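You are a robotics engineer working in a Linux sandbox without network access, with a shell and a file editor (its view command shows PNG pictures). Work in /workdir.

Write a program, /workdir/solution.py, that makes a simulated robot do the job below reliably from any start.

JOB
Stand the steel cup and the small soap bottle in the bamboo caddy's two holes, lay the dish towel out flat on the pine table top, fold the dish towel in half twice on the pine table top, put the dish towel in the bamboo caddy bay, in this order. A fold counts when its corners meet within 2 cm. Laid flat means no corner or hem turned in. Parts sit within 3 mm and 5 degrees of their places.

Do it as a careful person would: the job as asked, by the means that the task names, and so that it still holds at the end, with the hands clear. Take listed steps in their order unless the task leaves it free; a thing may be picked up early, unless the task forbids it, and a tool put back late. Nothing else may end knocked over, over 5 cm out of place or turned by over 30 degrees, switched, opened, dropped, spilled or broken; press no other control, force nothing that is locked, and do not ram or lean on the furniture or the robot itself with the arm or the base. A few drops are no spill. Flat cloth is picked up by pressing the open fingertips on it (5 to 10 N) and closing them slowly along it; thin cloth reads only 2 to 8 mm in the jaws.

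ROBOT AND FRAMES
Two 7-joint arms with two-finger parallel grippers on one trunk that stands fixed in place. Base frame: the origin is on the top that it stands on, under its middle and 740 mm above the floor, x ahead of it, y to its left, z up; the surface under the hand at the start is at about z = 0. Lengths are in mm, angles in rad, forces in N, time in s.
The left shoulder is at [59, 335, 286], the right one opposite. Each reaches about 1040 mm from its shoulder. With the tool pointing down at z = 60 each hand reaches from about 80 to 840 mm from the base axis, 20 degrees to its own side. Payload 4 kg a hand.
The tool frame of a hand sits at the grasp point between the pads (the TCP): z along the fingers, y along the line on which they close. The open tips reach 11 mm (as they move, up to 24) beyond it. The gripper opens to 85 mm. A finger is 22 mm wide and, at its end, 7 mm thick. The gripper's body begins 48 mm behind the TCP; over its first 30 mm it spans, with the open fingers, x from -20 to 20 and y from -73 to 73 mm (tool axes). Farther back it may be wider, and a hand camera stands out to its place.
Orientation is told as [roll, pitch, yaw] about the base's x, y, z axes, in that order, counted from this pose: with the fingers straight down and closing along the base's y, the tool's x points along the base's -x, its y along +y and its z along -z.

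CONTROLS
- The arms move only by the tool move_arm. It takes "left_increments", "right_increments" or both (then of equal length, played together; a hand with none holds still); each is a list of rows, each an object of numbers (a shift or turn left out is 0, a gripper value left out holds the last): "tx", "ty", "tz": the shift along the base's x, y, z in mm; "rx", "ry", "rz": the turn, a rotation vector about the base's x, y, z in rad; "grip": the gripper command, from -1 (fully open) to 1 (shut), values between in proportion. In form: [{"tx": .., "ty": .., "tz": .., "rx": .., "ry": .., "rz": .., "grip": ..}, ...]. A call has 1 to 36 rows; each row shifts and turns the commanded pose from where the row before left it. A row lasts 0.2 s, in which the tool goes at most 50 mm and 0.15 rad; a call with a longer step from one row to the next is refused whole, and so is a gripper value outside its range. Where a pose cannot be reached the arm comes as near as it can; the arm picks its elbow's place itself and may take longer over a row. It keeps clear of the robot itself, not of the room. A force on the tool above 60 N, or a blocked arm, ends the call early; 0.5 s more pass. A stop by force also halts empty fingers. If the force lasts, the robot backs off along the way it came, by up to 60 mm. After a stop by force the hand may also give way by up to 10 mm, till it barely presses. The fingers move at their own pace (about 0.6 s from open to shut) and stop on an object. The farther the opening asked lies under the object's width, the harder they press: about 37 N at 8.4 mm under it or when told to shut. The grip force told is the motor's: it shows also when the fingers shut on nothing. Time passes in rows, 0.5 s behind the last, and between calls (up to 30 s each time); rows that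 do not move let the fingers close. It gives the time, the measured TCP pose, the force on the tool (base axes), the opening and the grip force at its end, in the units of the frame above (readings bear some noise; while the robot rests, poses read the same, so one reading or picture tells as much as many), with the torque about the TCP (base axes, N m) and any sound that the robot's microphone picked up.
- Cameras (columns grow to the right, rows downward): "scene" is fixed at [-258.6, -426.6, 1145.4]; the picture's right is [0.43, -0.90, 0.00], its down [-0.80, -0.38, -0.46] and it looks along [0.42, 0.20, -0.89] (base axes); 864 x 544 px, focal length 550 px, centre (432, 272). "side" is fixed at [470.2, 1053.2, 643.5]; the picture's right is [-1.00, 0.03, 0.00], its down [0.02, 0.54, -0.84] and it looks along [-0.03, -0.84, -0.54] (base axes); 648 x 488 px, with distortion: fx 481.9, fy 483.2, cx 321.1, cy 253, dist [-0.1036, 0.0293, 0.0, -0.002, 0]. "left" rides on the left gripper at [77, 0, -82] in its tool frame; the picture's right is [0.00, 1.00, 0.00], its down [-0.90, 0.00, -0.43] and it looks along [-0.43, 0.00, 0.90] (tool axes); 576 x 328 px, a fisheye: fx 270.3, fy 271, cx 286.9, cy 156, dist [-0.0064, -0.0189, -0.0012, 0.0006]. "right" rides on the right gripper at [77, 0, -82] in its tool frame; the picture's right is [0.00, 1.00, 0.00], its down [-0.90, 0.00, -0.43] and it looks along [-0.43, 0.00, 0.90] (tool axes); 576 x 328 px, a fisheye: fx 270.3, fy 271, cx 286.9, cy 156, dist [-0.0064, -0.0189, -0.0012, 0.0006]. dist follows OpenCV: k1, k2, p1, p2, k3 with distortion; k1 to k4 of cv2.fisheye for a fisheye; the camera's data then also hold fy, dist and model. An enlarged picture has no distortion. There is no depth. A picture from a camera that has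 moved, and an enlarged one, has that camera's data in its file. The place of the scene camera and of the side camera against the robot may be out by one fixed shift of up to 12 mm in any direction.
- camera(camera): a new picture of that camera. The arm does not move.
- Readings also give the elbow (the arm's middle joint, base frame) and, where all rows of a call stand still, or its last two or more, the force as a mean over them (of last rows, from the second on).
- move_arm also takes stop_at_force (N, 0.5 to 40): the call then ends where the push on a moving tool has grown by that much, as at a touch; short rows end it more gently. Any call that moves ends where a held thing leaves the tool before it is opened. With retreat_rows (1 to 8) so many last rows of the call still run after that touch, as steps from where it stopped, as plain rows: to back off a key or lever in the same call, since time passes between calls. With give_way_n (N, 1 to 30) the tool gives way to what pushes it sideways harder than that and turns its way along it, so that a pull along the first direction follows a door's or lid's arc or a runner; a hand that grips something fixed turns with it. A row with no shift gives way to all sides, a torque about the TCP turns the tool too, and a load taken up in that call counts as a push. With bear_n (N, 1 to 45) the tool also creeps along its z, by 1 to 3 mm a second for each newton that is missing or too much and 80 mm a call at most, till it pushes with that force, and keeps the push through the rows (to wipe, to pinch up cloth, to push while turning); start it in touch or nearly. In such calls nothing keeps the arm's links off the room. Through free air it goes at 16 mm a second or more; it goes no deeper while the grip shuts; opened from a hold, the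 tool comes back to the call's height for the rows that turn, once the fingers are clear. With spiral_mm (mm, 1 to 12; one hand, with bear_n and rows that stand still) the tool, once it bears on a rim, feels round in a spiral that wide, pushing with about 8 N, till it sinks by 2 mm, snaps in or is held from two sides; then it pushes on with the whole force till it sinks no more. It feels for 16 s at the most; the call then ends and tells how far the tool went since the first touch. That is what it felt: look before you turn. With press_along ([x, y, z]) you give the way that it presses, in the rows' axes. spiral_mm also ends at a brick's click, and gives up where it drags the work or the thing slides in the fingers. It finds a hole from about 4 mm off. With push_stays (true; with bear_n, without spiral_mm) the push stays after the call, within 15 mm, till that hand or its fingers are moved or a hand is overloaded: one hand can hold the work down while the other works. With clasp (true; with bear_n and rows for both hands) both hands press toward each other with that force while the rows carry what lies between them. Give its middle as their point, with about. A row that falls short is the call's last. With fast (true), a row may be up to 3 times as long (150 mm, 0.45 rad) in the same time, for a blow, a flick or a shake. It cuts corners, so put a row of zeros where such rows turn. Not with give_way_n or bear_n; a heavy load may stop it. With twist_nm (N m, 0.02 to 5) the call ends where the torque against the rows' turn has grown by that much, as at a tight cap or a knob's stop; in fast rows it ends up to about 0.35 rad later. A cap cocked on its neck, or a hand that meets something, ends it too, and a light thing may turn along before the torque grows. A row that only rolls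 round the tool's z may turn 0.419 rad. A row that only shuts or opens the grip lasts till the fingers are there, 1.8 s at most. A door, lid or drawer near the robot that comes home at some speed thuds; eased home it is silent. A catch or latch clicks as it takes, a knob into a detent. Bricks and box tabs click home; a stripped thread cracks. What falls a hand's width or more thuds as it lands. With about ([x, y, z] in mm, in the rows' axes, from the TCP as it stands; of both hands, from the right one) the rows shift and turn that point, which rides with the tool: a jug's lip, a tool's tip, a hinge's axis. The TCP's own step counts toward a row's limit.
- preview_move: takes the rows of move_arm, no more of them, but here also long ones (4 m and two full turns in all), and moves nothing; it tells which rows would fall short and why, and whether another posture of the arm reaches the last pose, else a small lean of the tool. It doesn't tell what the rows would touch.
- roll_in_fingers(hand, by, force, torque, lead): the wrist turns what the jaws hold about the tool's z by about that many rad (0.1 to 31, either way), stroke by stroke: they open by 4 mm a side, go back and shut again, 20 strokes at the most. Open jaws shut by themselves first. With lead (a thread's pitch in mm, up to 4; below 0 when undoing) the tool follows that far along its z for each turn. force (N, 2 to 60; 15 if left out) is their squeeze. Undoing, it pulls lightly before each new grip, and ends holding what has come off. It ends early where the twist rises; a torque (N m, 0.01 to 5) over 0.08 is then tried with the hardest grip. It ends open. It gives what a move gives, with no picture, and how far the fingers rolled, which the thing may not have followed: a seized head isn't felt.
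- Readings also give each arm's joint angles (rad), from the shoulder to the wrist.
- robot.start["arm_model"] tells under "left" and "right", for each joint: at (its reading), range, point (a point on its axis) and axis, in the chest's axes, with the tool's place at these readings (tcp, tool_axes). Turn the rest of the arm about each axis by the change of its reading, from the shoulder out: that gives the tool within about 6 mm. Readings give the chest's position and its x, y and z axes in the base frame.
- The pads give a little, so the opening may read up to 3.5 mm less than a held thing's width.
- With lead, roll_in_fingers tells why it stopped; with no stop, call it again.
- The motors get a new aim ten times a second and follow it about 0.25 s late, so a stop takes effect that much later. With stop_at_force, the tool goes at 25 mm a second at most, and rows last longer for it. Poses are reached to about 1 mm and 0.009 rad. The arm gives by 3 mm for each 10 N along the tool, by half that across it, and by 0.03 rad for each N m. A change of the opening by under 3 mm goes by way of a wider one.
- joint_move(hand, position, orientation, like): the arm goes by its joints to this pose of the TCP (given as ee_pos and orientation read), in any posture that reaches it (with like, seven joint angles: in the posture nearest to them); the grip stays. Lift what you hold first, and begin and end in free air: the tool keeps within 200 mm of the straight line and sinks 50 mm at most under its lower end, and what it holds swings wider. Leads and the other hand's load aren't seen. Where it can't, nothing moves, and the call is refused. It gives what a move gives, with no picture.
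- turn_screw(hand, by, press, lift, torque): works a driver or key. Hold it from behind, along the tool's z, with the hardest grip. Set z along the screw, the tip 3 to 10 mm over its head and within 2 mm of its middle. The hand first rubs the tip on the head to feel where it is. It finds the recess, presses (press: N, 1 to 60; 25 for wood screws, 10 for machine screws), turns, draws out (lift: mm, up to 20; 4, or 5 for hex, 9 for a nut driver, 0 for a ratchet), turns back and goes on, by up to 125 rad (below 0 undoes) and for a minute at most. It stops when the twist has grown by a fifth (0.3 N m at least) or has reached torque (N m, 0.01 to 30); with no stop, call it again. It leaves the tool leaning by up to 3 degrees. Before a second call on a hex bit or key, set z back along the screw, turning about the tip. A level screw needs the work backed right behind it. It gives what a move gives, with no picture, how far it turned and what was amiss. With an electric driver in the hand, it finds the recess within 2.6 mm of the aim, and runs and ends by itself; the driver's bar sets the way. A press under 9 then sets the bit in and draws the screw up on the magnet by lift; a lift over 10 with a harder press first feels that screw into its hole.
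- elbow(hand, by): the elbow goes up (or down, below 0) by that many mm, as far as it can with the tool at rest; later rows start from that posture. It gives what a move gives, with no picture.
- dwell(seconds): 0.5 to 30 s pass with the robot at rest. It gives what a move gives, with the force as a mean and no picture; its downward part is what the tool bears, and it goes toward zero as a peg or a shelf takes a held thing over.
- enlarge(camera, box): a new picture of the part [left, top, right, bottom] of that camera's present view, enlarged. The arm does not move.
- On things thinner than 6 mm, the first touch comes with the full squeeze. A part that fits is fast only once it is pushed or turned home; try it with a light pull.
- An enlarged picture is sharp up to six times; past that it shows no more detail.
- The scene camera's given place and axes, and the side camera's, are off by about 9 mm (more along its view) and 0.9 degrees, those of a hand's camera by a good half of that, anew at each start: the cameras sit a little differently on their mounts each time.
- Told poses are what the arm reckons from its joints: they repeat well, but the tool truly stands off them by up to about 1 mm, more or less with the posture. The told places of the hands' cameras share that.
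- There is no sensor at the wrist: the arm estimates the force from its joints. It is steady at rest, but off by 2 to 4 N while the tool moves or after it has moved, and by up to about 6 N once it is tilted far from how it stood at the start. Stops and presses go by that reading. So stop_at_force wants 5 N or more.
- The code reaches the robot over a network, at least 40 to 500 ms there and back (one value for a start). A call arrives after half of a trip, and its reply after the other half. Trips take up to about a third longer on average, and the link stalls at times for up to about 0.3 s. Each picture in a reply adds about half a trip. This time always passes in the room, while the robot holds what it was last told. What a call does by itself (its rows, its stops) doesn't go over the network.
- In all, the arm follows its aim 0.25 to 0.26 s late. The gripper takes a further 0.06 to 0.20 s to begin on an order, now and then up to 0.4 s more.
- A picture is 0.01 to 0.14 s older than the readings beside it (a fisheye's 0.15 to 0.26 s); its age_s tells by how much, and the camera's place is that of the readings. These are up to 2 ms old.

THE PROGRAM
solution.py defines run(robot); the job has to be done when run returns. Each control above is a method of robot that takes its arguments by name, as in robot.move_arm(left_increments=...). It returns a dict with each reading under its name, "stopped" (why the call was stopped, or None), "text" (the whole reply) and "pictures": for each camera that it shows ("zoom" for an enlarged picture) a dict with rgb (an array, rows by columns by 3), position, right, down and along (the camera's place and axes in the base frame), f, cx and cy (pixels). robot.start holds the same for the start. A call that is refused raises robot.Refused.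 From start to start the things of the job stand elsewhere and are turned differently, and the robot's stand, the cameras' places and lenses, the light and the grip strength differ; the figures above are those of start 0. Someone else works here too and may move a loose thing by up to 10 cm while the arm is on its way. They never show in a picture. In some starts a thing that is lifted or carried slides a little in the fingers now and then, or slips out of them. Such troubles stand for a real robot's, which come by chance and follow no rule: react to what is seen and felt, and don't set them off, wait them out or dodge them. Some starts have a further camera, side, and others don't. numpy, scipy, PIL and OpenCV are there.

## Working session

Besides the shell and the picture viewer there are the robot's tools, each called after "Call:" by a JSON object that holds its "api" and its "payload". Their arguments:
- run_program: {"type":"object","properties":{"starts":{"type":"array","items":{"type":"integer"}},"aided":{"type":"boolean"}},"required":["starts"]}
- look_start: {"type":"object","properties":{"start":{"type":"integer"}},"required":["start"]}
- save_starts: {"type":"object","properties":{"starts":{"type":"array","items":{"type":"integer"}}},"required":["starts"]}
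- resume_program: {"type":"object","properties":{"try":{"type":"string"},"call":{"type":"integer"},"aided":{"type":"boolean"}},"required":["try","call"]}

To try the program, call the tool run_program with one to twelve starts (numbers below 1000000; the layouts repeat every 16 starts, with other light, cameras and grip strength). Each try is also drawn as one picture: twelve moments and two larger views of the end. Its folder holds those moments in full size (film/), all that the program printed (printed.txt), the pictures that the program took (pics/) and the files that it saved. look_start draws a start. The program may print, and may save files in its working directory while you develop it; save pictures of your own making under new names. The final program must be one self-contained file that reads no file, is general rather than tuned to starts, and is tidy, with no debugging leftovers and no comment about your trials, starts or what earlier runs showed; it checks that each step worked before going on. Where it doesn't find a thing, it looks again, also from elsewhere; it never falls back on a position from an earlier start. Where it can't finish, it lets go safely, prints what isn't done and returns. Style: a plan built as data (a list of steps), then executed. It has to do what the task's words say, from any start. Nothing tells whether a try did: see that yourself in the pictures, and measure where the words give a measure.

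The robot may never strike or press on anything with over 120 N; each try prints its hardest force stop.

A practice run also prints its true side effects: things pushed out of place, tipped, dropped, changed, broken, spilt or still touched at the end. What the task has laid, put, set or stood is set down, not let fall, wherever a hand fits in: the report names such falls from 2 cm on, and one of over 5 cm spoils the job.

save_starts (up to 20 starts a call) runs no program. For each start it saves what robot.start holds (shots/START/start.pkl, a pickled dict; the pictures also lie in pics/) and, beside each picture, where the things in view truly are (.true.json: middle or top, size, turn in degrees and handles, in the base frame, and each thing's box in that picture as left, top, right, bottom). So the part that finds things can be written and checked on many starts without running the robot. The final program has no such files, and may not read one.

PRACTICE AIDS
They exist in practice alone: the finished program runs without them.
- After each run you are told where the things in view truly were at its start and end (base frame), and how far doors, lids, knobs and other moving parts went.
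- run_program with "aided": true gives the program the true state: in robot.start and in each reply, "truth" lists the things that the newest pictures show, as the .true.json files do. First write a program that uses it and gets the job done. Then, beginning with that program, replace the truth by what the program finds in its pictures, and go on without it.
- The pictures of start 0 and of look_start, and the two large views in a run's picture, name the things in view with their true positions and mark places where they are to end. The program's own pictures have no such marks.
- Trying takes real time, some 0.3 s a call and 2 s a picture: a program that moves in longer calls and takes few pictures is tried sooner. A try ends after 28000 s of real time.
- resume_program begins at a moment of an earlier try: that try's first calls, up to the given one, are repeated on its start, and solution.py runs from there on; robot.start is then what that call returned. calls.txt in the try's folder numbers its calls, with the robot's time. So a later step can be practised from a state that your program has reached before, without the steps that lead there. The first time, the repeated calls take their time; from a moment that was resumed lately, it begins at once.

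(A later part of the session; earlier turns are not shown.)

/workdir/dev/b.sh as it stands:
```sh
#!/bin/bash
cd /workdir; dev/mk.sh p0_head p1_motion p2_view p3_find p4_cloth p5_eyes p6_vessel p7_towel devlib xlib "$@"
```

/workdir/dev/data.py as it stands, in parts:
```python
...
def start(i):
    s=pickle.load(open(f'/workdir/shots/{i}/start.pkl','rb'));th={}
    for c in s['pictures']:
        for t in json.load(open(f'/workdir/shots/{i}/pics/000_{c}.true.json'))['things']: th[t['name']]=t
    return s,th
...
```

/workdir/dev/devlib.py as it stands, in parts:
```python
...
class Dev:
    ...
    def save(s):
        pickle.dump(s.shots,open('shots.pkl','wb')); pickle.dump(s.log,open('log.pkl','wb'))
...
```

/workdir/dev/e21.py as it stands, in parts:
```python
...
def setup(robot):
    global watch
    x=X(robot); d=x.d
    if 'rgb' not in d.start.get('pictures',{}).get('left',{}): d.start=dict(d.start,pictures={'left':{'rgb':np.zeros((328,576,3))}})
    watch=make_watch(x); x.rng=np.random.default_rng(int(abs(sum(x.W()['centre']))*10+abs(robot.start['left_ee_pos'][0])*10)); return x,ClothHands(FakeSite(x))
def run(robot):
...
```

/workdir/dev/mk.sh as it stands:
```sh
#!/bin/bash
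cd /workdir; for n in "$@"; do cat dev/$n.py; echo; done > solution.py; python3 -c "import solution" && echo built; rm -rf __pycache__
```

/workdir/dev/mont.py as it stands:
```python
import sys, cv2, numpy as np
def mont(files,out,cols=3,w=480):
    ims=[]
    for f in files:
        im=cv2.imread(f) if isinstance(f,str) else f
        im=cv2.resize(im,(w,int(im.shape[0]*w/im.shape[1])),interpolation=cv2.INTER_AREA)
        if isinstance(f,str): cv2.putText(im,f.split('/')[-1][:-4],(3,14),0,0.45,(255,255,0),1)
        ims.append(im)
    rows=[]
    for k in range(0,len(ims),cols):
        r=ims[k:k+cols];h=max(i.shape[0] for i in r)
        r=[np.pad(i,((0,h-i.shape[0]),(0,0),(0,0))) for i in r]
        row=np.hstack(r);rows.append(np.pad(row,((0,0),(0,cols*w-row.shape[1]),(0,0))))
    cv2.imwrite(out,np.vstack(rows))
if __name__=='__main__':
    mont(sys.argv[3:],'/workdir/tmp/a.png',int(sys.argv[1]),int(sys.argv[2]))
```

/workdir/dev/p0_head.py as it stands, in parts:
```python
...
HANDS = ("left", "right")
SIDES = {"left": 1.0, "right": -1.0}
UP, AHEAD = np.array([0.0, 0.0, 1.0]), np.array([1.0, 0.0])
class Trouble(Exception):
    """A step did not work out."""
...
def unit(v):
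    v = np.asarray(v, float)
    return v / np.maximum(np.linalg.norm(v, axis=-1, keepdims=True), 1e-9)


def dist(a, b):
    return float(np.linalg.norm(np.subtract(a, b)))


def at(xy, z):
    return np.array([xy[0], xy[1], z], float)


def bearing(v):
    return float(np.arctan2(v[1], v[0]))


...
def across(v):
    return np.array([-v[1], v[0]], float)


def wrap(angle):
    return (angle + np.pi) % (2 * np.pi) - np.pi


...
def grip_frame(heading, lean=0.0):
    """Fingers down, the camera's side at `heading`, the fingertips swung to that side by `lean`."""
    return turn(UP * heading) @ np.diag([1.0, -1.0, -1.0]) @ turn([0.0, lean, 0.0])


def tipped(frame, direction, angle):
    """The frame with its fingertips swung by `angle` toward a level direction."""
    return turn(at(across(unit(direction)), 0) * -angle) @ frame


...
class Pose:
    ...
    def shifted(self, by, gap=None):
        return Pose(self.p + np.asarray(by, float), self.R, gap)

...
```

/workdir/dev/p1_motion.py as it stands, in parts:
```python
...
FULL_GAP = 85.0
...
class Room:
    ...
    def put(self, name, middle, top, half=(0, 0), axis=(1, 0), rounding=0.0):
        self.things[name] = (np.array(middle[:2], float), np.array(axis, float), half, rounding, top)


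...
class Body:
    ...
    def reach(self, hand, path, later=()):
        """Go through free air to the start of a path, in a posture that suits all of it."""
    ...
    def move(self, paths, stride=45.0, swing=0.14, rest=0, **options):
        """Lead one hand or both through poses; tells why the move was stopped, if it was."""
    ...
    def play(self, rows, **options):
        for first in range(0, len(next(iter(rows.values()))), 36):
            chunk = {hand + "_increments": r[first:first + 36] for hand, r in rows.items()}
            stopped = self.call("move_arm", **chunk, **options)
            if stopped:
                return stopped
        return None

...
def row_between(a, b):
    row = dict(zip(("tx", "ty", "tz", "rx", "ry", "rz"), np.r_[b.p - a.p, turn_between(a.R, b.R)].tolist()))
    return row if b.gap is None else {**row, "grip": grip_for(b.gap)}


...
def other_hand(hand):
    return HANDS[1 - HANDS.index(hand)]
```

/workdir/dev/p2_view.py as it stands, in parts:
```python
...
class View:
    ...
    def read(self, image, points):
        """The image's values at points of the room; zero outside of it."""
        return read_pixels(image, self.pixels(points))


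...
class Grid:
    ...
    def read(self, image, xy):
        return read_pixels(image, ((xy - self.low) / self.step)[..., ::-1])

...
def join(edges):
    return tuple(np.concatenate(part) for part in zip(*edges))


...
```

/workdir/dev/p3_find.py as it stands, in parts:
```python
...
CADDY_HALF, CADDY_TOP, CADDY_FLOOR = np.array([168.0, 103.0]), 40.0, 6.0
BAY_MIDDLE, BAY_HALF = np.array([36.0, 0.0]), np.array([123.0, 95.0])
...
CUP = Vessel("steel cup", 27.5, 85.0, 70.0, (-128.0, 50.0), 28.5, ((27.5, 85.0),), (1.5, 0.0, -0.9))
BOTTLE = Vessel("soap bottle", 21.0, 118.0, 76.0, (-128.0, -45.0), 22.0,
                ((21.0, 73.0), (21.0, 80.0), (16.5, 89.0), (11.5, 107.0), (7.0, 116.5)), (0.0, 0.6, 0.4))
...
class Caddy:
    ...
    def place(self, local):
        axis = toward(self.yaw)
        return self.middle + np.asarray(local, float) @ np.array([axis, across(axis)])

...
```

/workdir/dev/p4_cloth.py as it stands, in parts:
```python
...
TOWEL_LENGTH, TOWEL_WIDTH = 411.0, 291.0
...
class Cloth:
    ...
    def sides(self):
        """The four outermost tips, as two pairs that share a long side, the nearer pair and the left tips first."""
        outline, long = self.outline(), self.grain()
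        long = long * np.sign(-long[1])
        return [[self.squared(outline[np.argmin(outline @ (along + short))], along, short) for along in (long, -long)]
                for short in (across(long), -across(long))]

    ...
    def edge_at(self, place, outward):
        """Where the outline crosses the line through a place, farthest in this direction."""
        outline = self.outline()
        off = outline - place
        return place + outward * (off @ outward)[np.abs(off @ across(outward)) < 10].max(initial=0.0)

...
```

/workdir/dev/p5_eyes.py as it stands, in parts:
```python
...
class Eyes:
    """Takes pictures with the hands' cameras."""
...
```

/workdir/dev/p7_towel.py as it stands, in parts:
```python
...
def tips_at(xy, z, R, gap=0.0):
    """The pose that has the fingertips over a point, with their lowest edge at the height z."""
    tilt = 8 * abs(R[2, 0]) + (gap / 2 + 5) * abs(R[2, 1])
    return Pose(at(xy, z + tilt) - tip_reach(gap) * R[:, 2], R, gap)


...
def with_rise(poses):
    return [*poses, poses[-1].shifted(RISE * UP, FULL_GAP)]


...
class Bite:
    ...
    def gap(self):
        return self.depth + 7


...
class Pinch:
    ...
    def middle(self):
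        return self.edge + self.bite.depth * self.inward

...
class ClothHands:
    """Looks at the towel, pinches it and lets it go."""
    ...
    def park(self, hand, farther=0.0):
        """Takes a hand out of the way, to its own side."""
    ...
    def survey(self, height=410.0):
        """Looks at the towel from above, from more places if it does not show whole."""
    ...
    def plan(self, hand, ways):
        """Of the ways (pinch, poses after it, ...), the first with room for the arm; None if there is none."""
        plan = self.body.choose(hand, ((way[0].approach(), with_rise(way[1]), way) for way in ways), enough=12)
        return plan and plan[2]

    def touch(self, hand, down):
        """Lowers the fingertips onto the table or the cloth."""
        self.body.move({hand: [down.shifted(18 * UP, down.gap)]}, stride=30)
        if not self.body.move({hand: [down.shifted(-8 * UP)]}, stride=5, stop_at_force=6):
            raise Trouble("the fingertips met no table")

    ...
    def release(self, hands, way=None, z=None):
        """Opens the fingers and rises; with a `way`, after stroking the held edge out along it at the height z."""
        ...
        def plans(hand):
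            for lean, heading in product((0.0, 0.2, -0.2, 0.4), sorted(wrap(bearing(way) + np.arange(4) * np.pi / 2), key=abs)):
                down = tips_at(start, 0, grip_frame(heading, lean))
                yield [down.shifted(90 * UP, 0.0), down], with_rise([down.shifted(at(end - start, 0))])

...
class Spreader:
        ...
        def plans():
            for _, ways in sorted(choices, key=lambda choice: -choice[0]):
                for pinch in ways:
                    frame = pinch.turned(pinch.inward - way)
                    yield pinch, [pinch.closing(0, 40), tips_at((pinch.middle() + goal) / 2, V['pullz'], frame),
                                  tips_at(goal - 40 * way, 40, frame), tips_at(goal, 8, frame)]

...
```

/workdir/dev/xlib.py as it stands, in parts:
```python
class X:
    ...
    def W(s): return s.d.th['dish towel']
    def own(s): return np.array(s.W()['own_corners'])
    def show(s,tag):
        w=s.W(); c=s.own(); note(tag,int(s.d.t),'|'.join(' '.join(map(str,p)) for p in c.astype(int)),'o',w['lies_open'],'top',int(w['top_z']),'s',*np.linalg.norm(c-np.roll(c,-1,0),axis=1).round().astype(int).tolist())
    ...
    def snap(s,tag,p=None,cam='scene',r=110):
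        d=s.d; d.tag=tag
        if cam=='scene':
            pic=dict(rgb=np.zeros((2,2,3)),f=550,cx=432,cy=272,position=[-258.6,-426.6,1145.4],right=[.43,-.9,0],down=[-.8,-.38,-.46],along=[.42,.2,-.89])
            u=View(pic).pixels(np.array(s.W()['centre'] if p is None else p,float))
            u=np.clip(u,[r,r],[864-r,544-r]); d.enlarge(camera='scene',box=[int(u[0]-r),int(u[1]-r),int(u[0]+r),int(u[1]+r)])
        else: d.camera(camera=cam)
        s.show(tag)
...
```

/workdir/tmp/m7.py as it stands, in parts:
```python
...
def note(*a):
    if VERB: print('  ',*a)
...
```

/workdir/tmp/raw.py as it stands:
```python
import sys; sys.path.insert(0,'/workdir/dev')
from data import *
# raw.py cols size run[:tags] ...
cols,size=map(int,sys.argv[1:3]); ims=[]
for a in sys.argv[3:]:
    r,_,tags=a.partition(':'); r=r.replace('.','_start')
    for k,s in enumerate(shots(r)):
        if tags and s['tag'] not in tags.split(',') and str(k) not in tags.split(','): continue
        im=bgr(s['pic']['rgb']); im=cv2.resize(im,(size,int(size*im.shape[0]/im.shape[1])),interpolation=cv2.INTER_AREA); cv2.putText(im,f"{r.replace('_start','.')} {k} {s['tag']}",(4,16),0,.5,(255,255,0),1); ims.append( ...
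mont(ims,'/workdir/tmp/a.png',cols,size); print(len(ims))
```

```bash
cd /workdir; cat dev/e9.py | sed -n 1,88p; for s in 0 1 2 13; do echo "#$s"; cat runs/010_start$s/printed.txt | cut -c1-170 | tail -22; done
```

```text
def truth_flat(x):
    c=x.own(); s=np.linalg.norm(c-np.roll(c,-1,0),axis=1)
    return x.W()['lies_open']>=0.96 and min(s[0],s[2])>266 and min(s[1],s[3])>386
def rel(t,hands,way,var):
    b=t.b if hasattr(t,'b') else t.body
    if var==0: t.release(hands)
    elif var==1:
        b.play({h:[{'grip':grip_for(g)} for g in (12,25,40,50)] for h in hands})
        b.move({h:[b.pose(h).shifted(at(30*way,25)),b.pose(h).shifted(at(35*way,70),85)] for h in hands},stride=20)
    else:
        b.play({h:[{'grip':grip_for(g)} for g in (10,20,30,30)] for h in hands})
        b.move({h:[b.pose(h).shifted(at(45*way,3)),b.pose(h).shifted(at(50*way,70),85)] for h in hands},stride=15)
def fold1(x,t,var):
    b=x.b; c=x.own()[:,:2]; far,near=((1,2),(0,3)) if c[1,0]>c[0,0] else ((0,3),(1,2))
    order=(0,1) if c[far[0],1]>c[far[1],1] else (1,0)
    t.park('left'); plans={}
    for h,k in zip(HANDS,order):
        F,N=c[far[k]],c[near[k]]; lo=unit(c[far[1-k]]-F); ln=unit(c[near[1-k]]-N)
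        def ps():
            for p in pinches(h,F+14*lo,unit(N-F)):
                for el in ((0.6,0.3,0,-0.3) if var==1 else (0,-0.3)):
                    yield p,t.folding(p,N+14*ln,10,el),p,el,k
        plans[h]=t.plan(h,ps())
        if plans[h] is None: raise Trouble('fold1 no plan')
    for h in HANDS: t.take(plans[h][2],plans[h][1])
    x.snap('f1p'); c=x.own()[:,:2]
    def paths():
        o={}
        for h in HANDS:
            _,_,p,el,k=plans[h]; N=c[near[k]]; o[h]=t.folding(p,N+14*unit(c[near[1-k]]-N),10,el)
        return o
    print('f1 head',[(round(plans[h][2].heading,1),plans[h][3]) for h in HANDS])
    b.move({h:p[:3] for h,p in paths().items()},stride=20,rest=1)
    x.d.tag='f1v'
    for h in HANDS: t.eyes.picture(h)
    x.show('f1v'); c=x.own()[:,:2]
    b.move({h:p[3:] for h,p in paths().items()},stride=15,rest=1)
    rel(t,HANDS,unit(c[near[0]]-plans['left'][2].hem+c[near[1]]-plans['right'][2].hem),var)
    t.spot=c[list(near)].mean(0)+[70,0]
def fold2(x,t,var,inset):
    b=x.b; c=x.own()[:,:2]; A,B=(c[0]+c[1])/2,(c[2]+c[3])/2
    if A[1]<B[1]: A,B=B,A
    u=unit(B-A); v=across(u); v=v*np.sign(v[0]); A,B=A+inset*v,B+inset*v
    t.park('left')
    for h,F,N in (('right',A,B),('left',B,A),('right',B,A)):
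        def ps():
            for p in pinches(h,F,unit(N-F),36):
                for el in ((0.6,0.3,0) if var==1 else (0,0.3)): yield p,t.folding(p,N,14,el),p,el
        pl=t.plan(h,ps())
        if pl: break
    else: raise Trouble('fold2 no plan')
    p=pl[2]; t.take(p,pl[1]); x.snap('f2p'); print('f2',h,round(p.heading,1),pl[3],np.round(F))
    def path():
        c=x.own()[:,:2]; N2=min(((c[0]+c[1])/2,(c[2]+c[3])/2),key=lambda q:dist(q,N)) if x.d.tag=='f2p' else None
        return t.folding(p,N2+inset*v,14,pl[3])
    pa=path(); b.move({h:pa[:2]},stride=20,rest=1); x.snap('f2m'); b.move({h:pa[2:3]},stride=20,rest=1); x.d.tag='f2v'; t.eyes.picture(h)
    b.move({h:pa[3:]},stride=15,rest=1); rel(t,[h],unit(N-F),var)
    t.spot=(3*N+F)/4+(70-inset)*v
    return unit(N-F)
def stow(x,t,cloth,way,var):
    b=x.b; o=cloth.outline(); mid=cloth.middle(); off=o-mid; o2=o[np.abs(off@across(way))<8]; spine=o2[np.argmin(o2@way)]
    bay=t.caddy.place(BAY_MIDDLE); h='right'; t.park('left'); b.room.things.pop('caddy')
    def ps():
        for p in pinches(h,spine,way,30):
            fr=grip_frame(p.heading+wrap(np.pi-bearing(p.inward))); end=bay+[100-25,0]
            for lean in (0.3,0.6):
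                yield p,[p.lifted(20),tips_at(spine+100*way,130,p.frame()),tips_at(spine+150*way,240,tipped(p.frame(),AHEAD,lean)),tips_at(bay+[-100,0],250,tipped(fr,AHEAD,lean)),
                   tips_at(bay+[-100,0],190,tipped(fr,AHEAD,lean)),tips_at(end+[-25,0],35,fr),tips_at(end,16,fr)],p
    pl=t.plan(h,ps())
    if pl is None: raise Trouble('stow no plan')
    t.take(pl[2],pl[1]); x.snap('sp'); b.move({h:pl[1][:3]},stride=20,rest=2); x.snap('sh'); b.move({h:pl[1][3:4]},stride=25,rest=3); b.move({h:pl[1][4:]},stride=18,rest=1)
    t.release([h],44); x.d.tag='se'; t.eyes.look(h,bay,330); x.show('se'); print('bay',bay)
def run(robot):
    x=X(robot); b=x.b; d=x.d; t=towel_of(x); k=int(x.W()['centre'][0]); var=k%3; inset=(70,45)[k//3%2]; print('var',var,inset)
    t.watch=lambda tag:(x.snap(tag,p=(550,t.middle_y,150),r=140),setattr(d,'tag','w'))
    try:
        for n in range(6):
            d.tag=f's{n}'; cl=t.survey(); x.show(f's{n}'); d.tag=f'w{n}'
            if truth_flat(x): break
            if n==5 or d.t>260: return
            try: t.spread_once(cl)
            except Trouble as e:
                print('trouble',d.t,e); t.let_go()
        print('calls',len(d.log)); d.tag='f1t'; fold1(x,t,var); d.tag='f1'; t.survey(); x.show('f1'); print('calls',len(d.log))
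        d.tag='f2t'; way=fold2(x,t,var,inset); d.tag='f2'; cl=t.survey(330); x.show('f2'); print('calls',len(d.log))
        d.tag='st'; stow(x,t,cl,way,var)
    except Trouble as e: print('TROUBLE',e)
    finally: d.save()
#0
var 1 70
s0 14 326 427 3|436 393 2|599 332 15|430 287 1 o 0.24 top 73 s 115 175 175 174
pull 0.25 [r 0.25 2.0] s1 55 248 151 1|498 285 1|696 -68 6|449 -194 1 o 0.97 top 16 s 284 405 277 399
calls 23
[l 0 2.0] [r -0.5 2.0] f1p 96 263 161 1|502 282 1|689 -62 7|470 -188 1 o 0.93 top 18 s 268 392 253 406
f1 head [(np.float64(-1.1), 0.6), (np.float64(2.0), 0.6)]
f1v 101 265 161 1|341 179 60|517 -153 32|470 -188 1 o 0.51 top 60 s 98 377 66 405
f1 124 257 155 1|261 151 4|467 -192 15|456 -198 1 o 0.51 top 32 s 6 400 19 405
calls 51
[r 0 7.2] f2p 152 258 176 1|262 175 7|459 -176 12|450 -182 1 o 0.49 top 31 s 7 403 15 406
f2 right 0.5 0.6 [320. 188.]
f2m 156 352 20 127|357 21 136|459 -176 12|450 -182 1 o 0.3 top 153 s 10 254 15 257
f2 173 457 -179 12|464 -185 10|455 -185 9|450 -187 1 o 0.27 top 22 s 9 9 10 15
calls 70
[r 0 2.0] sp 195 446 -167 11|461 -178 11|451 -178 8|446 -180 1 o 0.25 top 24 s 19 10 9 16
sh 200 473 -126 54|546 -87 1|527 -101 1|474 -117 23 o 0.1 top 257 s 98 24 60 32
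se 219 351 -273 27|368 -440 7|423 -279 30|338 -284 7 o 0.26 top 66 s 169 172 88 26
bay [ 444. -345.]
#1
var 0 70
s0 9 417 399 6|515 321 1|626 209 2|508 268 6 o 0.24 top 62 s 125 158 132 160
pull 0.25 [r 0.3 6.8] s1 56 523 188 20|563 134 1|471 -222 1|417 0 1 o 0.44 top 43 s 70 368 228 217
pull 0.47 [l 0 5.3] s2 87 496 392 17|561 340 1|538 -16 8|366 122 1 o 0.57 top 27 s 85 357 221 300
tips [[([533, -14], 21, 0.49), ([614, 348], 21, 0.84)], [([350, 74], 0, 0.0), ([482, 421], 34, 0.41)]]
[l 0 5.5] [r 0 2.4] taut 383 hang 130 670 252 121|710 196 278|661 -198 316|682 -142 36 o 0.19 top 319 s 171 399 286 403
s3 145 528 254 3|398 195 2|335 -201 17|614 -150 1 o 0.82 top 19 s 143 401 284 413
tips [[([610, -151], 34, 0.93), ([528, 253], 34, 0.87)], [([338, -202], 0, 0.0), ([326, 204], 0, 0.0)]]
[l 0 2.0] [r 0 6.8] trouble 178.2 stopped in row 2 (right hand): the held thing left the tool; the commanded pose is now the measured one
s4 191 374 168 12|417 203 5|392 -187 35|635 -106 3 o 0.6 top 36 s 56 392 258 379
tips [[([633, -106], 34, 0.75), ([425, 225], 34, 0.35)], [([392, -200], 0, 0.0), ([355, 222], 34, 0.18)]]
[l 0 2.9] [r 0 2.0] taut 383 hang 224 609 167 221|661 186 314|597 -119 60|675 -204 310 o 0.29 top 323 s 108 402 275 387
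s5 239 376 158 1|327 181 9|537 -156 1|349 -204 14 o 0.61 top 40 s 55 397 194 363
#2
var 0 45
s0 16 371 369 2|468 346 1|609 317 2|500 234 1 o 0.2 top 83 s 100 144 137 187
pull 0.2 [r 0.25 0.0] trouble 34.1 the right hand's pinch caught nothing
s1 43 372 370 2|469 345 1|614 323 2|500 234 3 o 0.2 top 81 s 100 147 145 187
pull 0.2 [r 0.25 4.9] s2 84 366 172 4|501 264 1|705 -92 5|463 -217 1 o 0.84 top 23 s 163 410 272 401
tips [[([703, -91], 21, 0.8), ([501, 268], 21, 0.94)], [([468, -214], 0, 0.0), ([315, 162], 21, 0.85)]]
[l 0 2.0] [r 0.5 3.2] taut 383 hang 146 686 213 48|671 203 310|669 -205 310|650 -195 43 o 0.12 top 315 s 263 408 268 410
s3 168 600 209 6|322 203 18|307 -198 6|585 -202 16 o 0.97 top 18 s 278 401 278 411
calls 59
[l 0 2.3] TROUBLE the towel has moved
#13
var 1 70
s0 16 332 275 1|429 205 1|572 125 1|436 136 1 o 0.25 top 59 s 120 164 136 174
pull 0.26 [r 0 7.9] s1 58 310 157 1|432 188 1|631 -154 3|428 -143 2 o 0.68 top 36 s 126 396 203 322
tips [[([629, -155], 21, 0.86), ([436, 204], 0, 0.0)], [([435, -220], 0, 0.0), ([308, 154], 34, 0.57)]]
[l 0 3.1] [r 0.25 7.2] trouble 110.1 stopped in row 2 (right hand): the held thing left the tool; the commanded pose is now the measured one
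s2 128 309 155 1|400 188 9|643 -127 1|430 -143 2 o 0.67 top 33 s 97 398 214 322
tips [[([641, -126], 21, 0.94), ([406, 200], 34, 0.44)], [([456, -221], 0, 0.0), ([306, 152], 34, 0.65)]]
[l 0 13.9] [r -0.25 2.4] taut 381 hang 170 635 222 73|619 205 313|629 -205 308|648 -176 53 o 0.13 top 327 s 241 410 257 399
s3 193 571 224 2|340 205 3|357 -205 4|596 -190 5 o 0.87 top 17 s 232 410 239 415
tips [[([596, -194], 34, 0.87), ([568, 223], 34, 0.89)], [([340, -208], 0, 0.0), ([318, 204], 0, 0.0)]]
[l 0 1.2] [r 0 2.4] trouble 240.6 stopped in row 7 (left hand): the held thing left the tool; the commanded pose is now the measured one
s4 256 680 65 1|540 101 3|527 -140 42|408 -151 8 o 0.38 top 54 s 145 244 124 347
pull 0.41 [l 0 8.4] s5 291 633 387 1|484 412 12|573 183 26|341 139 5 o 0.4 top 43 s 151 246 237 383
```

```bash
cd /workdir; cat > dev/nip.py <<'EOF'
V={}
class FakeSite:
    def __init__(s,x):
        s.body=x.b; s.eyes=Eyes(x.b); s.caddy=Caddy(x.C,0.)
        for v in (CUP,BOTTLE): x.b.room.put(v.name,s.caddy.place(v.hole),6+v.height,rounding=v.radius)
        for hand,chain in x.b.chains.items(): x.b.room.put(hand+' pillar',chain.points[1],chain.points[1,2]+55,rounding=50)
def setup(robot):
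    x=X(robot); d=x.d
    if 'rgb' not in d.start.get('pictures',{}).get('left',{}): d.start=dict(d.start,pictures={'left':{'rgb':np.zeros((328,576,3))}})
    x.rng=np.random.default_rng(int(abs(sum(x.W()['centre']))*10+abs(robot.start['left_ee_pos'][0])*10)); return x,ClothHands(FakeSite(x))
@dataclass
class Nip:
    hand:str; p:np.ndarray; inward:np.ndarray; heading:float; lean:float; gap:float; step:float=0.
    def closing(s,gap,z=0.):
        return tips_at(s.p,z,tipped(grip_frame(s.heading,s.lean),s.inward,s.step/(max(gap,14)+7)),gap)
    def approach(s):
        down=s.closing(s.gap); return [down.shifted(-95*down.R[:,2],FULL_GAP),down.shifted(18*UP,down.gap),down]
    def turned(s,inward): return grip_frame(s.heading+wrap(bearing(inward)-bearing(s.inward)))
def nips(hand,p,inward,gap,step=0.):
    for lean in (0,.25,-.25,.5,-.5):
        for h in sorted(wrap(bearing(inward)+np.array([-.5,.5])*np.pi),key=lambda h:abs(h-.3*SIDES[hand])): yield Nip(hand,p,inward,h,lean,gap,step)
def close(b,ns,force=7,rows=9):
    R={}
    for n in ns:
        ps=[n.closing(g) for g in np.linspace(n.gap,0,rows+1)]; R[n.hand]=[{'tx':0.}]+[{**row_between(a,c),'tz':0.} for a,c in zip(ps,ps[1:])]
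    b.play(R,bear_n=force,press_along=[0,0,-1]); g0=[b.gap(n.hand) for n in ns]
    b.play({n.hand:[{'tz':6.},{'tz':6.},{'tx':0.}] for n in ns}); note('gaps',g0,[b.gap(n.hand) for n in ns])
def pairs(x):
    c=x.own(); return 'P '+' '.join(f'{i}{j}:{dist(c[i],c[j]):.0f}' for i,j in combinations(range(4),2))
def look(x,t,tag,spot,z=380):
    t.spot=np.array(spot[:2],float); x.d.tag=tag; cl=t.survey(z); x.show(f'== {tag} call {len(x.d.log)}'); note('  ',pairs(x)); x.d.tag='w'; return cl
def mid_fold1(x,t,gap=40,inset=18,way=-1,end_lean=0.0):
    b=x.b; c=x.own()[:,:2]; A,B=(c[0]+c[1])/2,(c[2]+c[3])/2
    if A[1]<B[1]: A,B=B,A
    u=unit(B-A); v=across(u); v=v*np.sign(v[0]); P={'left':A+inset*u,'right':B-inset*u}; H=TOWEL_WIDTH/2-21
    t.park('left'); plans={}
    for h in HANDS:
        def ps():
            for n in nips(h,P[h],v,gap):
                fr=n.turned(v); w=way*v; q=n.p-0.3*H*w
                yield n,[n.closing(0,30),tips_at(q,H+25,fr),tips_at(q+10*w,H,fr),tips_at(q+0.6*H*w,0.55*H,fr),tips_at(q+(H+10)*w,22,fr),tips_at(q+(H+30)*w,7,tipped(fr,-w,end_lean))]
        plans[h]=t.plan(h,ps())
        if plans[h] is None: raise Trouble('no plan')
    for h in HANDS:
        n,later=plans[h]; b.reach(h,n.approach(),with_rise(later)); t.touch(h,n.approach()[-1])
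    close(b,[plans[h][0] for h in HANDS]); x.snap('m1p',r=140)
    b.move({h:plans[h][1][:2] for h in HANDS},stride=18,rest=2); x.snap('m1h',p=at((A+B)/2,80),r=140)
    b.move({h:plans[h][1][2:] for h in HANDS},stride=15,rest=1); x.snap('m1l',r=140)
    t.release(HANDS); return look(x,t,'fold1',x.W()['centre'])
def mid_fold2(x,t,cl,gap=44,force=7,frac=0.5,h='right',full=True,end_lean=0.):
    b=x.b; c=x.own()[:,:2]; A,B=(c[0]+c[1])/2,(c[2]+c[3])/2
    if A[1]<B[1]: A,B=B,A
    u=unit(B-A); M=(A+B)/2; v=across(u); v=v*np.sign(v@(cl.middle()-M)); p=M+frac*146*v; H=TOWEL_LENGTH/2-21
    t.park(other_hand(h))
    def ps():
        for n in nips(h,p,u,gap):
            fr=n.turned(u); w=-u; q=n.p-0.6*H*w
            yield n,[n.closing(0,45),tips_at(q,H+25,fr),tips_at(q+10*w,H,fr),tips_at(q+0.6*H*w,0.55*H,fr),tips_at(q+(H+10)*w,26,fr),tips_at(q+(H+30)*w,11,tipped(fr,-w,end_lean))]
    n,later=t.plan(h,ps()); b.reach(h,n.approach(),with_rise(later)); t.touch(h,n.approach()[-1]); close(b,[n],force); b.move({h:later[:1]},stride=15,rest=1); x.snap('m2p',r=110); note('g',b.gap(h))
    if not full and b.gap(h)<3.1:
        b.move({h:[n.closing(0,8)]},stride=15); t.release([h]); return None
    b.move({h:later[1:2]},stride=18,rest=2); x.snap('m2h',p=at(later[1].p,100),r=110)
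    b.move({h:later[2:]},stride=15,rest=1); x.snap('m2l',r=110)
    t.release([h]); return look(x,t,'fold2',x.W()['centre'],330)
EOF
cat > dev/e22.py <<'EOF'
def run(robot):
    x,t=setup(robot); x.snap('s',r=140)
    try:
        cl=mid_fold1(x,t); mid_fold2(x,t,cl)
    except Trouble as e: print('TROUBLE',e); note('END',e)
    finally: x.d.save(); print(open('notes.txt').read())
EOF
dev/b.sh nip e22; cat dev/data.py; head -30 tmp/views.py
```

```text
built
import pickle,json,glob,sys,numpy as np,cv2
sys.path.insert(0,'/workdir/dev')
from mont import mont
np.set_printoptions(precision=2,suppress=True,linewidth=200)
def shots(path):
    sh=pickle.load(open(f'/workdir/runs/{path}/shots.pkl','rb'))
    for s in sh: s['pic']['rgb']=cv2.imdecode(s['pic']['rgb'],1)
    return sh
def start(i):
    s=pickle.load(open(f'/workdir/shots/{i}/start.pkl','rb'));th={}
    for c in s['pictures']:
        for t in json.load(open(f'/workdir/shots/{i}/pics/000_{c}.true.json'))['things']: th[t['name']]=t
    return s,th
def src(*names): return ''.join(open(f'/workdir/dev/{n}.py').read() for n in names)
def bgr(im): return np.ascontiguousarray(im[...,::-1])
import sys,time,os; sys.path.insert(0,'/workdir/dev')
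from data import *
exec(src('p0_head','p1_motion','p2_view','p3_find'))
def towel_views(pats,tags=None):
    out=[]
    cache=pickle.load(open('/workdir/tmp/mo.pkl','rb')) if os.path.exists('/workdir/tmp/mo.pkl') else {}
    for pat in pats:
      for r in sorted(glob.glob('/workdir/runs/'+pat)):
        r=r.split('/')[-1]
        if not os.path.exists(f'/workdir/runs/{r}/shots.pkl'): continue
        for k,s in enumerate(shots(r)):
            if s['cam'] in('scene','side') or s['kind']!='enlarge' or (tags and s['tag'] not in tags): continue
            w=[t for t in s['truth'] or [] if t['name']=='dish towel']
            if not w: continue
            gap=s['state'][s['cam']+'_finger_gap']; key=(r.split('start')[1],s['cam'])
            if cache.get(key) is None and gap>80: cache[key]=mount_offset(View(s['pic'],gap=gap))
            out.append((f'{r} {k}',View(s['pic'],cache.get(key),gap),w[0]))
    pickle.dump(cache,open('/workdir/tmp/mo.pkl','wb'))
    return out
exec(src('p4_cloth'))
def room_of(name):
    _,th=start(int(name.split('start')[1].split()[0])%16); T=th['pine table top']['top']; return Room(T[0]+390,T[1]-610)
def draw(name,v,w,cl,cs,half=200,size=440):
    c=cl.middle(); G=Grid(c-half,c+half,2*half/size); im=np.clip(bgr(v.read(v.rgb,G.level(2))[::-1,::-1])*1.25,0,255).astype(np.uint8)
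    P=lambda p:tuple((size-1-(np.asarray(p)[:2]-G.low)/G.step)[::-1].round().astype(int).tolist())
    cv2.polylines(im,[np.array([P(p) for p in cl.outline()])],True,(255,255,255),1)
    for k,p in enumerate(w['own_corners']): cv2.circle(im,P(p),3,(0,255,0),-1); cv2.putText(im,str(k),P(np.array(p[:2])+[4,-4]),0,.5,(0,255,0),1)
    for k in cs:
        cv2.line(im,P(k.p),P(k.p+40*k.long),(0,0,255),1); cv2.line(im,P(k.p),P(k.p+k.inset*k.short),(255,0,0),2); cv2.putText(im,f'{k.score:.2f}',P(k.p-20*(k.long+k.short)+[0,12]),0,.5,(255,255,0),2)
    cv2.putText(im,name,(4,16),0,.5,(255,255,0),1); return im
```

Call:
{"api": "resume_program", "payload": {"try": "024_start101", "call": 47, "aided": true}}

```text
start 101: the program ran to its end; ended at 189 s after 41 calls; force stops 0; side effects: none; picture: runs/025_start101/film.png
truly, at the start (base frame, mm): steel brush cup middle [511.0, -624.0, 43.0], turned -83.0 degrees; small soap bottle middle [326.0, -639.0, 59.0], turned 171.0 degrees; dish towel middle [491.0, 305.0, 20.0], its own corners [[368.0, 355.0, 2.0], [486.0, 304.0, 1.0], [605.0, 238.0, 3.0], [468.0, 216.0, 1.0]], 22% lying open; pine table top top [348.0, -125.0, 0.0], turned -90.0 degrees; bamboo caddy bay top [444.0, -445.0, 6.0], turned -90.0 degrees; bamboo caddy middle [408.0, -445.0, 20.0], turned -90.0 degrees
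truly, at the end (base frame, mm): steel brush cup middle [511.0, -624.0, 43.0], turned -83.0 degrees; small soap bottle middle [326.0, -639.0, 59.0], turned 171.0 degrees; dish towel middle [402.0, -9.0, 16.0], its own corners [[391.0, 11.0, 1.0], [454.0, -47.0, 11.0], [461.0, -99.0, 1.0], [420.0, -116.0, 1.0]], 25% lying open; pine table top top [348.0, -125.0, 0.0], turned -90.0 degrees; bamboo caddy bay top [444.0, -445.0, 6.0], turned -90.0 degrees; bamboo caddy middle [408.0, -445.0, 20.0], turned -90.0 degrees
s 0 333 207 1|619 202 1|624 -208 2|337 -205 1 o 0.99 top 14 s 286 410 287 412
gaps [2.4, 4.3] [2.4, 1.9]
m1p 135 349 209 1|601 195 1|582 -220 2|345 -204 1 o 0.86 top 26 s 252 415 238 413
m1h 138 518 213 23|518 194 25|553 -211 36|520 -201 31 o 0.13 top 167 s 19 407 35 414
m1l 143 484 207 1|486 194 2|463 -221 8|474 -207 11 o 0.47 top 24 s 13 416 18 414
== fold1 call 24 152 484 206 1|486 193 2|463 -220 8|474 -207 11 o 0.49 top 30 s 13 414 17 413
   P 01:13 02:427 03:413 12:414 13:400 23:17
gaps [1.9] [1.9]
m2p 170 477 198 2|484 169 1|473 -189 11|473 -200 10 o 0.45 top 62 s 30 358 11 398
g 1.9
m2h 173 390 -21 11|447 -104 21|462 -142 18|429 -127 8 o 0.13 top 226 s 101 41 38 113
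m2l 178 391 11 1|453 -45 12|461 -97 1|420 -116 1 o 0.24 top 61 s 84 54 45 130
== fold2 call 41 188 391 11 1|454 -47 11|461 -99 1|420 -116 1 o 0.25 top 60 s 86 53 44 130
   P 01:86 02:130 03:130 12:53 13:78 23:44
```

```bash
cd /workdir; python3 tmp/raw.py 3 420 025.101
```

```text
9
```

View /workdir/tmp/a.png

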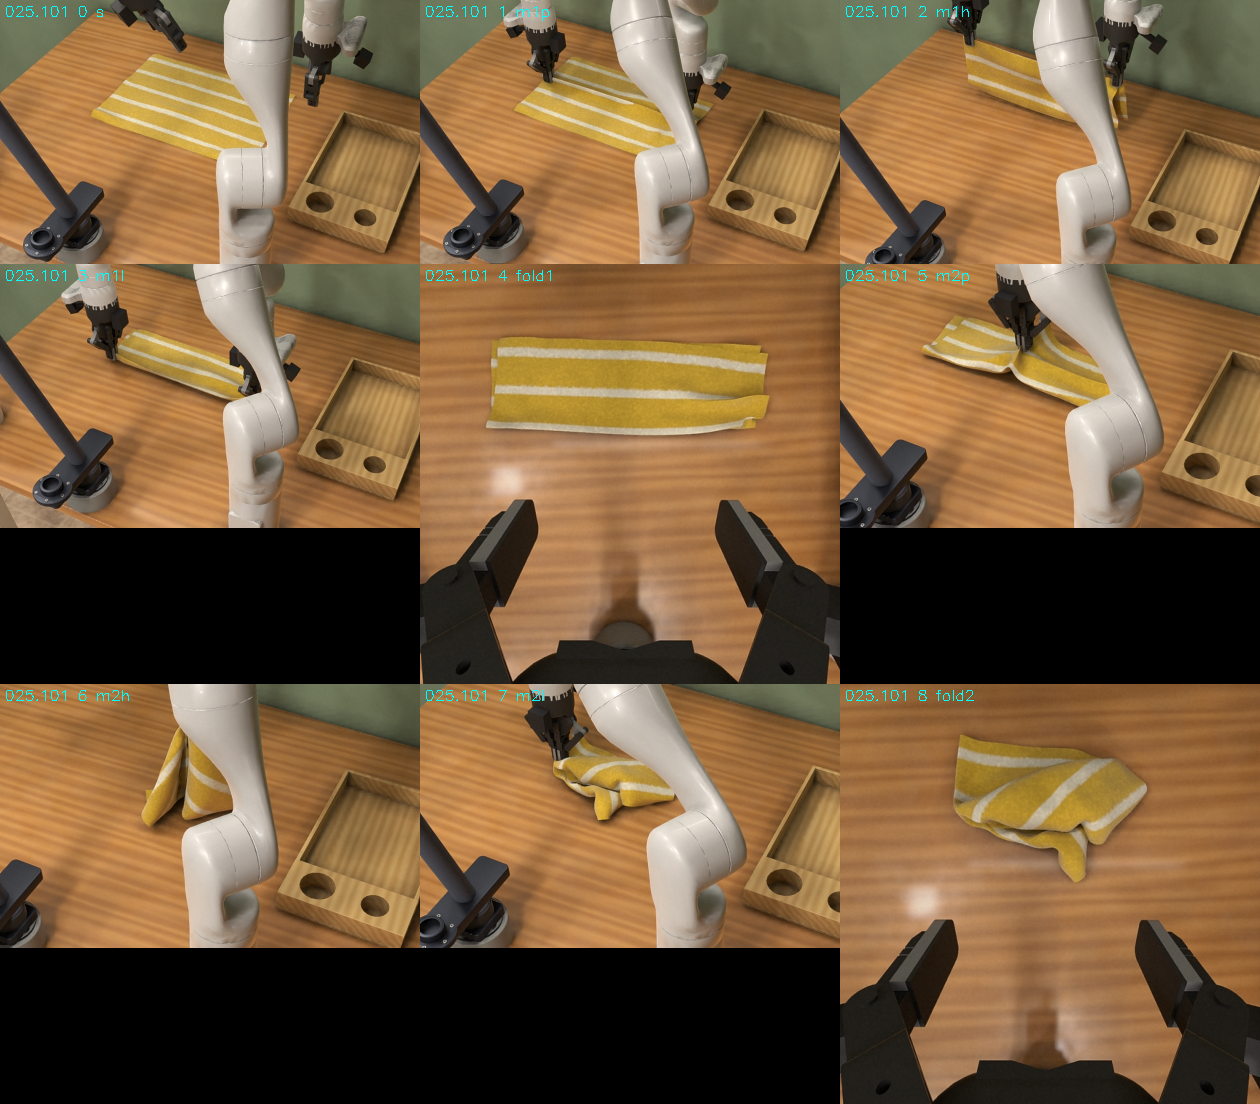

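```bash
cd /workdir; cat >> dev/nip.py <<'EOF'
import os
RNG=np.random.default_rng(int.from_bytes(os.urandom(4),'big'))
@dataclass
class Edge:
    """edge pinch; follow=1: inner finger still, 0: symmetrical"""
    hand:str; edge:np.ndarray; inward:np.ndarray; heading:float; lean:float; depth:float; gap:float; step:float; follow:float
    def centre(s,gap): return s.edge+(s.depth-s.gap/2+s.follow*(s.gap-gap)/2)*s.inward
    @property
    def p(s): return s.centre(0)
    def closing(s,gap,z=0.):
        return tips_at(s.centre(gap),z,tipped(grip_frame(s.heading,s.lean),s.inward,s.step/(max(gap,14)+7)),gap)
    approach=Nip.approach; turned=Nip.turned
def edges(hand,edge,inward,*a):
    for n in nips(hand,edge,inward,0): yield Edge(hand,edge,inward,n.heading,n.lean,*a)
def stow2(x,t,cl,end='spine',depth=50,spare=8,step=5,follow=1.,force=7,aside=0.,endz=10,endlean=0.,sweep=None):
    b=x.b; near,far=cl.sides(); inward=unit(near[1].p+far[1].p-near[0].p-far[0].p); c=x.own()[:,:2].mean(0)
    if (c-cl.middle())@inward<0: inward=-inward
    if end!='spine': inward=-inward
    v=across(inward); v=v*np.sign(v@(c-cl.middle())); edge=cl.edge_at(cl.middle()+aside*v,-inward); H=TOWEL_LENGTH/2-depth
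    t.park('left'); way=AHEAD; tail=t.site.caddy.place(BAY_MIDDLE)-TOWEL_LENGTH/4*way
    def ps():
        for n,lean,low in product(edges('right',edge,inward,depth,depth+spare,step,follow),(0.,.3,-.3),(0.,-.2)):
            fr=n.turned(-way); o=across(way)*((edge-cl.middle())@across(inward))*-1
            yield n,[n.closing(0,25),tips_at(n.p+.5*H*inward,.65*H,n.turned(inward)),tips_at(n.p+.9*H*inward,H+70,tipped(n.turned(inward),AHEAD,lean)),
                tips_at(tail+o+30*way,H+70,tipped(fr,way,lean)),tips_at(tail+o+4*way,H+16,tipped(fr,way,lean)),tips_at(tail+o+.55*H*way,.62*H,tipped(fr,way,low)),tips_at(tail+o+H*way,CADDY_FLOOR+endz,tipped(fr,-way,endlean))]
    b.target='caddy'; n,later=t.plan('right',ps()); h='right'
    b.reach(h,n.approach(),with_rise(later)); t.touch(h,n.approach()[-1]); close(b,[n],force,10); x.snap('sp',r=70); note('  ',pairs(x))
    b.move({h:later[:4]},stride=22,rest=3); x.snap('sh',p=at(later[3].p,130),r=90); note('  ',pairs(x),b.gap(h))
    b.move({h:later[4:]},stride=14,rest=1); x.snap('sl',r=70); note('  ',pairs(x)); t.release([h],*(() if sweep is None else (way,CADDY_FLOOR+sweep))); b.target=None
    return look(x,t,'stow',t.site.caddy.place(BAY_MIDDLE),330)
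EOF
cat > dev/e23.py <<'EOF'
def run(robot):
    x,t=setup(robot); k=[dict(end='spine'),dict(end='open',depth=44)][int(round(robot.start['time_s']*10))%2 if 0 else RNG.integers(2)]; note(k,time.time()%1000)
    try:
        x.snap('s',r=70); cl=look(x,t,'s',x.W()['centre'],330); stow2(x,t,cl,**k)
    except Trouble as e: print('TROUBLE',e); note('END',e)
    finally: x.d.save(); note(time.time()%1000); print(open('notes.txt').read())
EOF
dev/b.sh nip e23
```

```text
built
```

Call:
{"api": "resume_program", "payload": {"try": "010_start0", "call": 70, "aided": true}}

```text
start 0: the program ran to its end; ended at 229 s after 20 calls; force stops 0; side effects: none; picture: runs/026_start0/film.png
truly, at the start (base frame, mm): steel brush cup middle [531.0, -520.0, 43.0], turned -88.0 degrees; small soap bottle middle [174.0, -535.0, 59.0], turned -99.0 degrees; dish towel middle [457.0, 392.0, 24.0], its own corners [[326.0, 427.0, 3.0], [436.0, 393.0, 2.0], [599.0, 332.0, 15.0], [430.0, 287.0, 1.0]], 24% lying open; pine table top top [348.0, -25.0, 0.0], turned -90.0 degrees; bamboo caddy bay top [444.0, -345.0, 6.0], turned -90.0 degrees; bamboo caddy middle [408.0, -345.0, 20.0], turned -90.0 degrees
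truly, at the end (base frame, mm): steel brush cup middle [531.0, -520.0, 43.0], turned -88.0 degrees; small soap bottle middle [174.0, -535.0, 59.0], turned -99.0 degrees; dish towel middle [436.0, -343.0, 12.0], its own corners [[534.0, -408.0, 14.0], [537.0, -405.0, 10.0], [542.0, -390.0, 9.0], [543.0, -395.0, 7.0]], 25% lying open; pine table top top [348.0, -25.0, 0.0], turned -90.0 degrees; bamboo caddy bay top [445.0, -345.0, 6.0], turned -90.0 degrees; bamboo caddy middle [408.0, -345.0, 20.0], turned -90.0 degrees
{'end': 'open', 'depth': 44} 706.5860750675201
s 0 457 -179 12|464 -185 10|455 -185 9|450 -187 1 o 0.27 top 22 s 9 9 10 15
== s call 3 176 457 -179 12|464 -185 10|455 -185 9|450 -187 1 o 0.27 top 22 s 9 9 10 15
   P 01:9 02:7 03:15 12:9 13:17 23:10
gaps [8.4] [3.2]
sp 199 443 -151 45|446 -156 39|448 -165 16|449 -165 1 o 0.25 top 45 s 8 25 15 47
   P 01:8 02:33 03:47 12:25 13:39 23:15
sh 208 345 -406 250|374 -408 254|377 -415 227|387 -416 212 o 0.07 top 254 s 29 28 18 58
   P 01:29 02:40 03:58 12:28 13:45 23:18 3.2
sl 214 497 -406 52|509 -404 47|538 -384 25|540 -387 8 o 0.24 top 52 s 13 42 17 64
   P 01:13 02:54 03:64 12:42 13:53 23:17
== stow call 20 227 534 -408 14|537 -405 10|542 -390 9|543 -395 7 o 0.25 top 35 s 6 16 5 17
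   P 01:6 02:20 03:17 12:16 13:12 23:5
957.00137591362
```

Call:
{"api": "resume_program", "payload": {"try": "010_start0", "call": 70, "aided": true}}

```text
start 0: the program ran to its end; ended at 224 s after 20 calls; force stops 0; side effects: none; picture: runs/027_start0/film.png
truly, at the start (base frame, mm): steel brush cup middle [531.0, -520.0, 43.0], turned -88.0 degrees; small soap bottle middle [174.0, -535.0, 59.0], turned -99.0 degrees; dish towel middle [457.0, 392.0, 24.0], its own corners [[326.0, 427.0, 3.0], [436.0, 393.0, 2.0], [599.0, 332.0, 15.0], [430.0, 287.0, 1.0]], 24% lying open; pine table top top [348.0, -25.0, 0.0], turned -90.0 degrees; bamboo caddy bay top [444.0, -345.0, 6.0], turned -90.0 degrees; bamboo caddy middle [408.0, -345.0, 20.0], turned -90.0 degrees
truly, at the end (base frame, mm): steel brush cup middle [531.0, -520.0, 43.0], turned -88.0 degrees; small soap bottle middle [174.0, -535.0, 59.0], turned -99.0 degrees; dish towel middle [425.0, -341.0, 17.0], its own corners [[523.0, -411.0, 10.0], [525.0, -410.0, 7.0], [504.0, -413.0, 7.0], [448.0, -369.0, 7.0]], 23% lying open; pine table top top [348.0, -25.0, 0.0], turned -90.0 degrees; bamboo caddy bay top [445.0, -345.0, 6.0], turned -90.0 degrees; bamboo caddy middle [408.0, -345.0, 20.0], turned -90.0 degrees
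{'end': 'open', 'depth': 44} 2.763887405395508
s 0 457 -179 12|464 -185 10|455 -185 9|450 -187 1 o 0.27 top 22 s 9 9 10 15
== s call 3 176 457 -179 12|464 -185 10|455 -185 9|450 -187 1 o 0.27 top 22 s 9 9 10 15
   P 01:9 02:7 03:15 12:9 13:17 23:10
gaps [8.4] [3.2]
sp 199 439 -147 43|445 -155 39|448 -165 15|451 -168 1 o 0.25 top 43 s 11 26 15 48
   P 01:11 02:34 03:48 12:26 13:41 23:15
sh 207 346 -406 250|374 -408 252|376 -413 221|385 -412 203 o 0.08 top 254 s 28 31 20 61
   P 01:28 02:42 03:61 12:31 13:50 23:20 3.2
sl 213 494 -411 46|508 -409 41|511 -413 10|453 -369 7 o 0.23 top 48 s 15 31 73 70
   P 01:15 02:40 03:70 12:31 13:76 23:73
== stow call 20 223 523 -411 10|525 -410 7|504 -413 7|448 -369 7 o 0.23 top 34 s 4 21 71 86
   P 01:4 02:19 03:86 12:21 13:87 23:71
208.09932255744934
```

```bash
cd /workdir; python3 tmp/raw.py 4 380 026.0:2,3,4,5 027.0:2,3,4,5
```

```text
8
```

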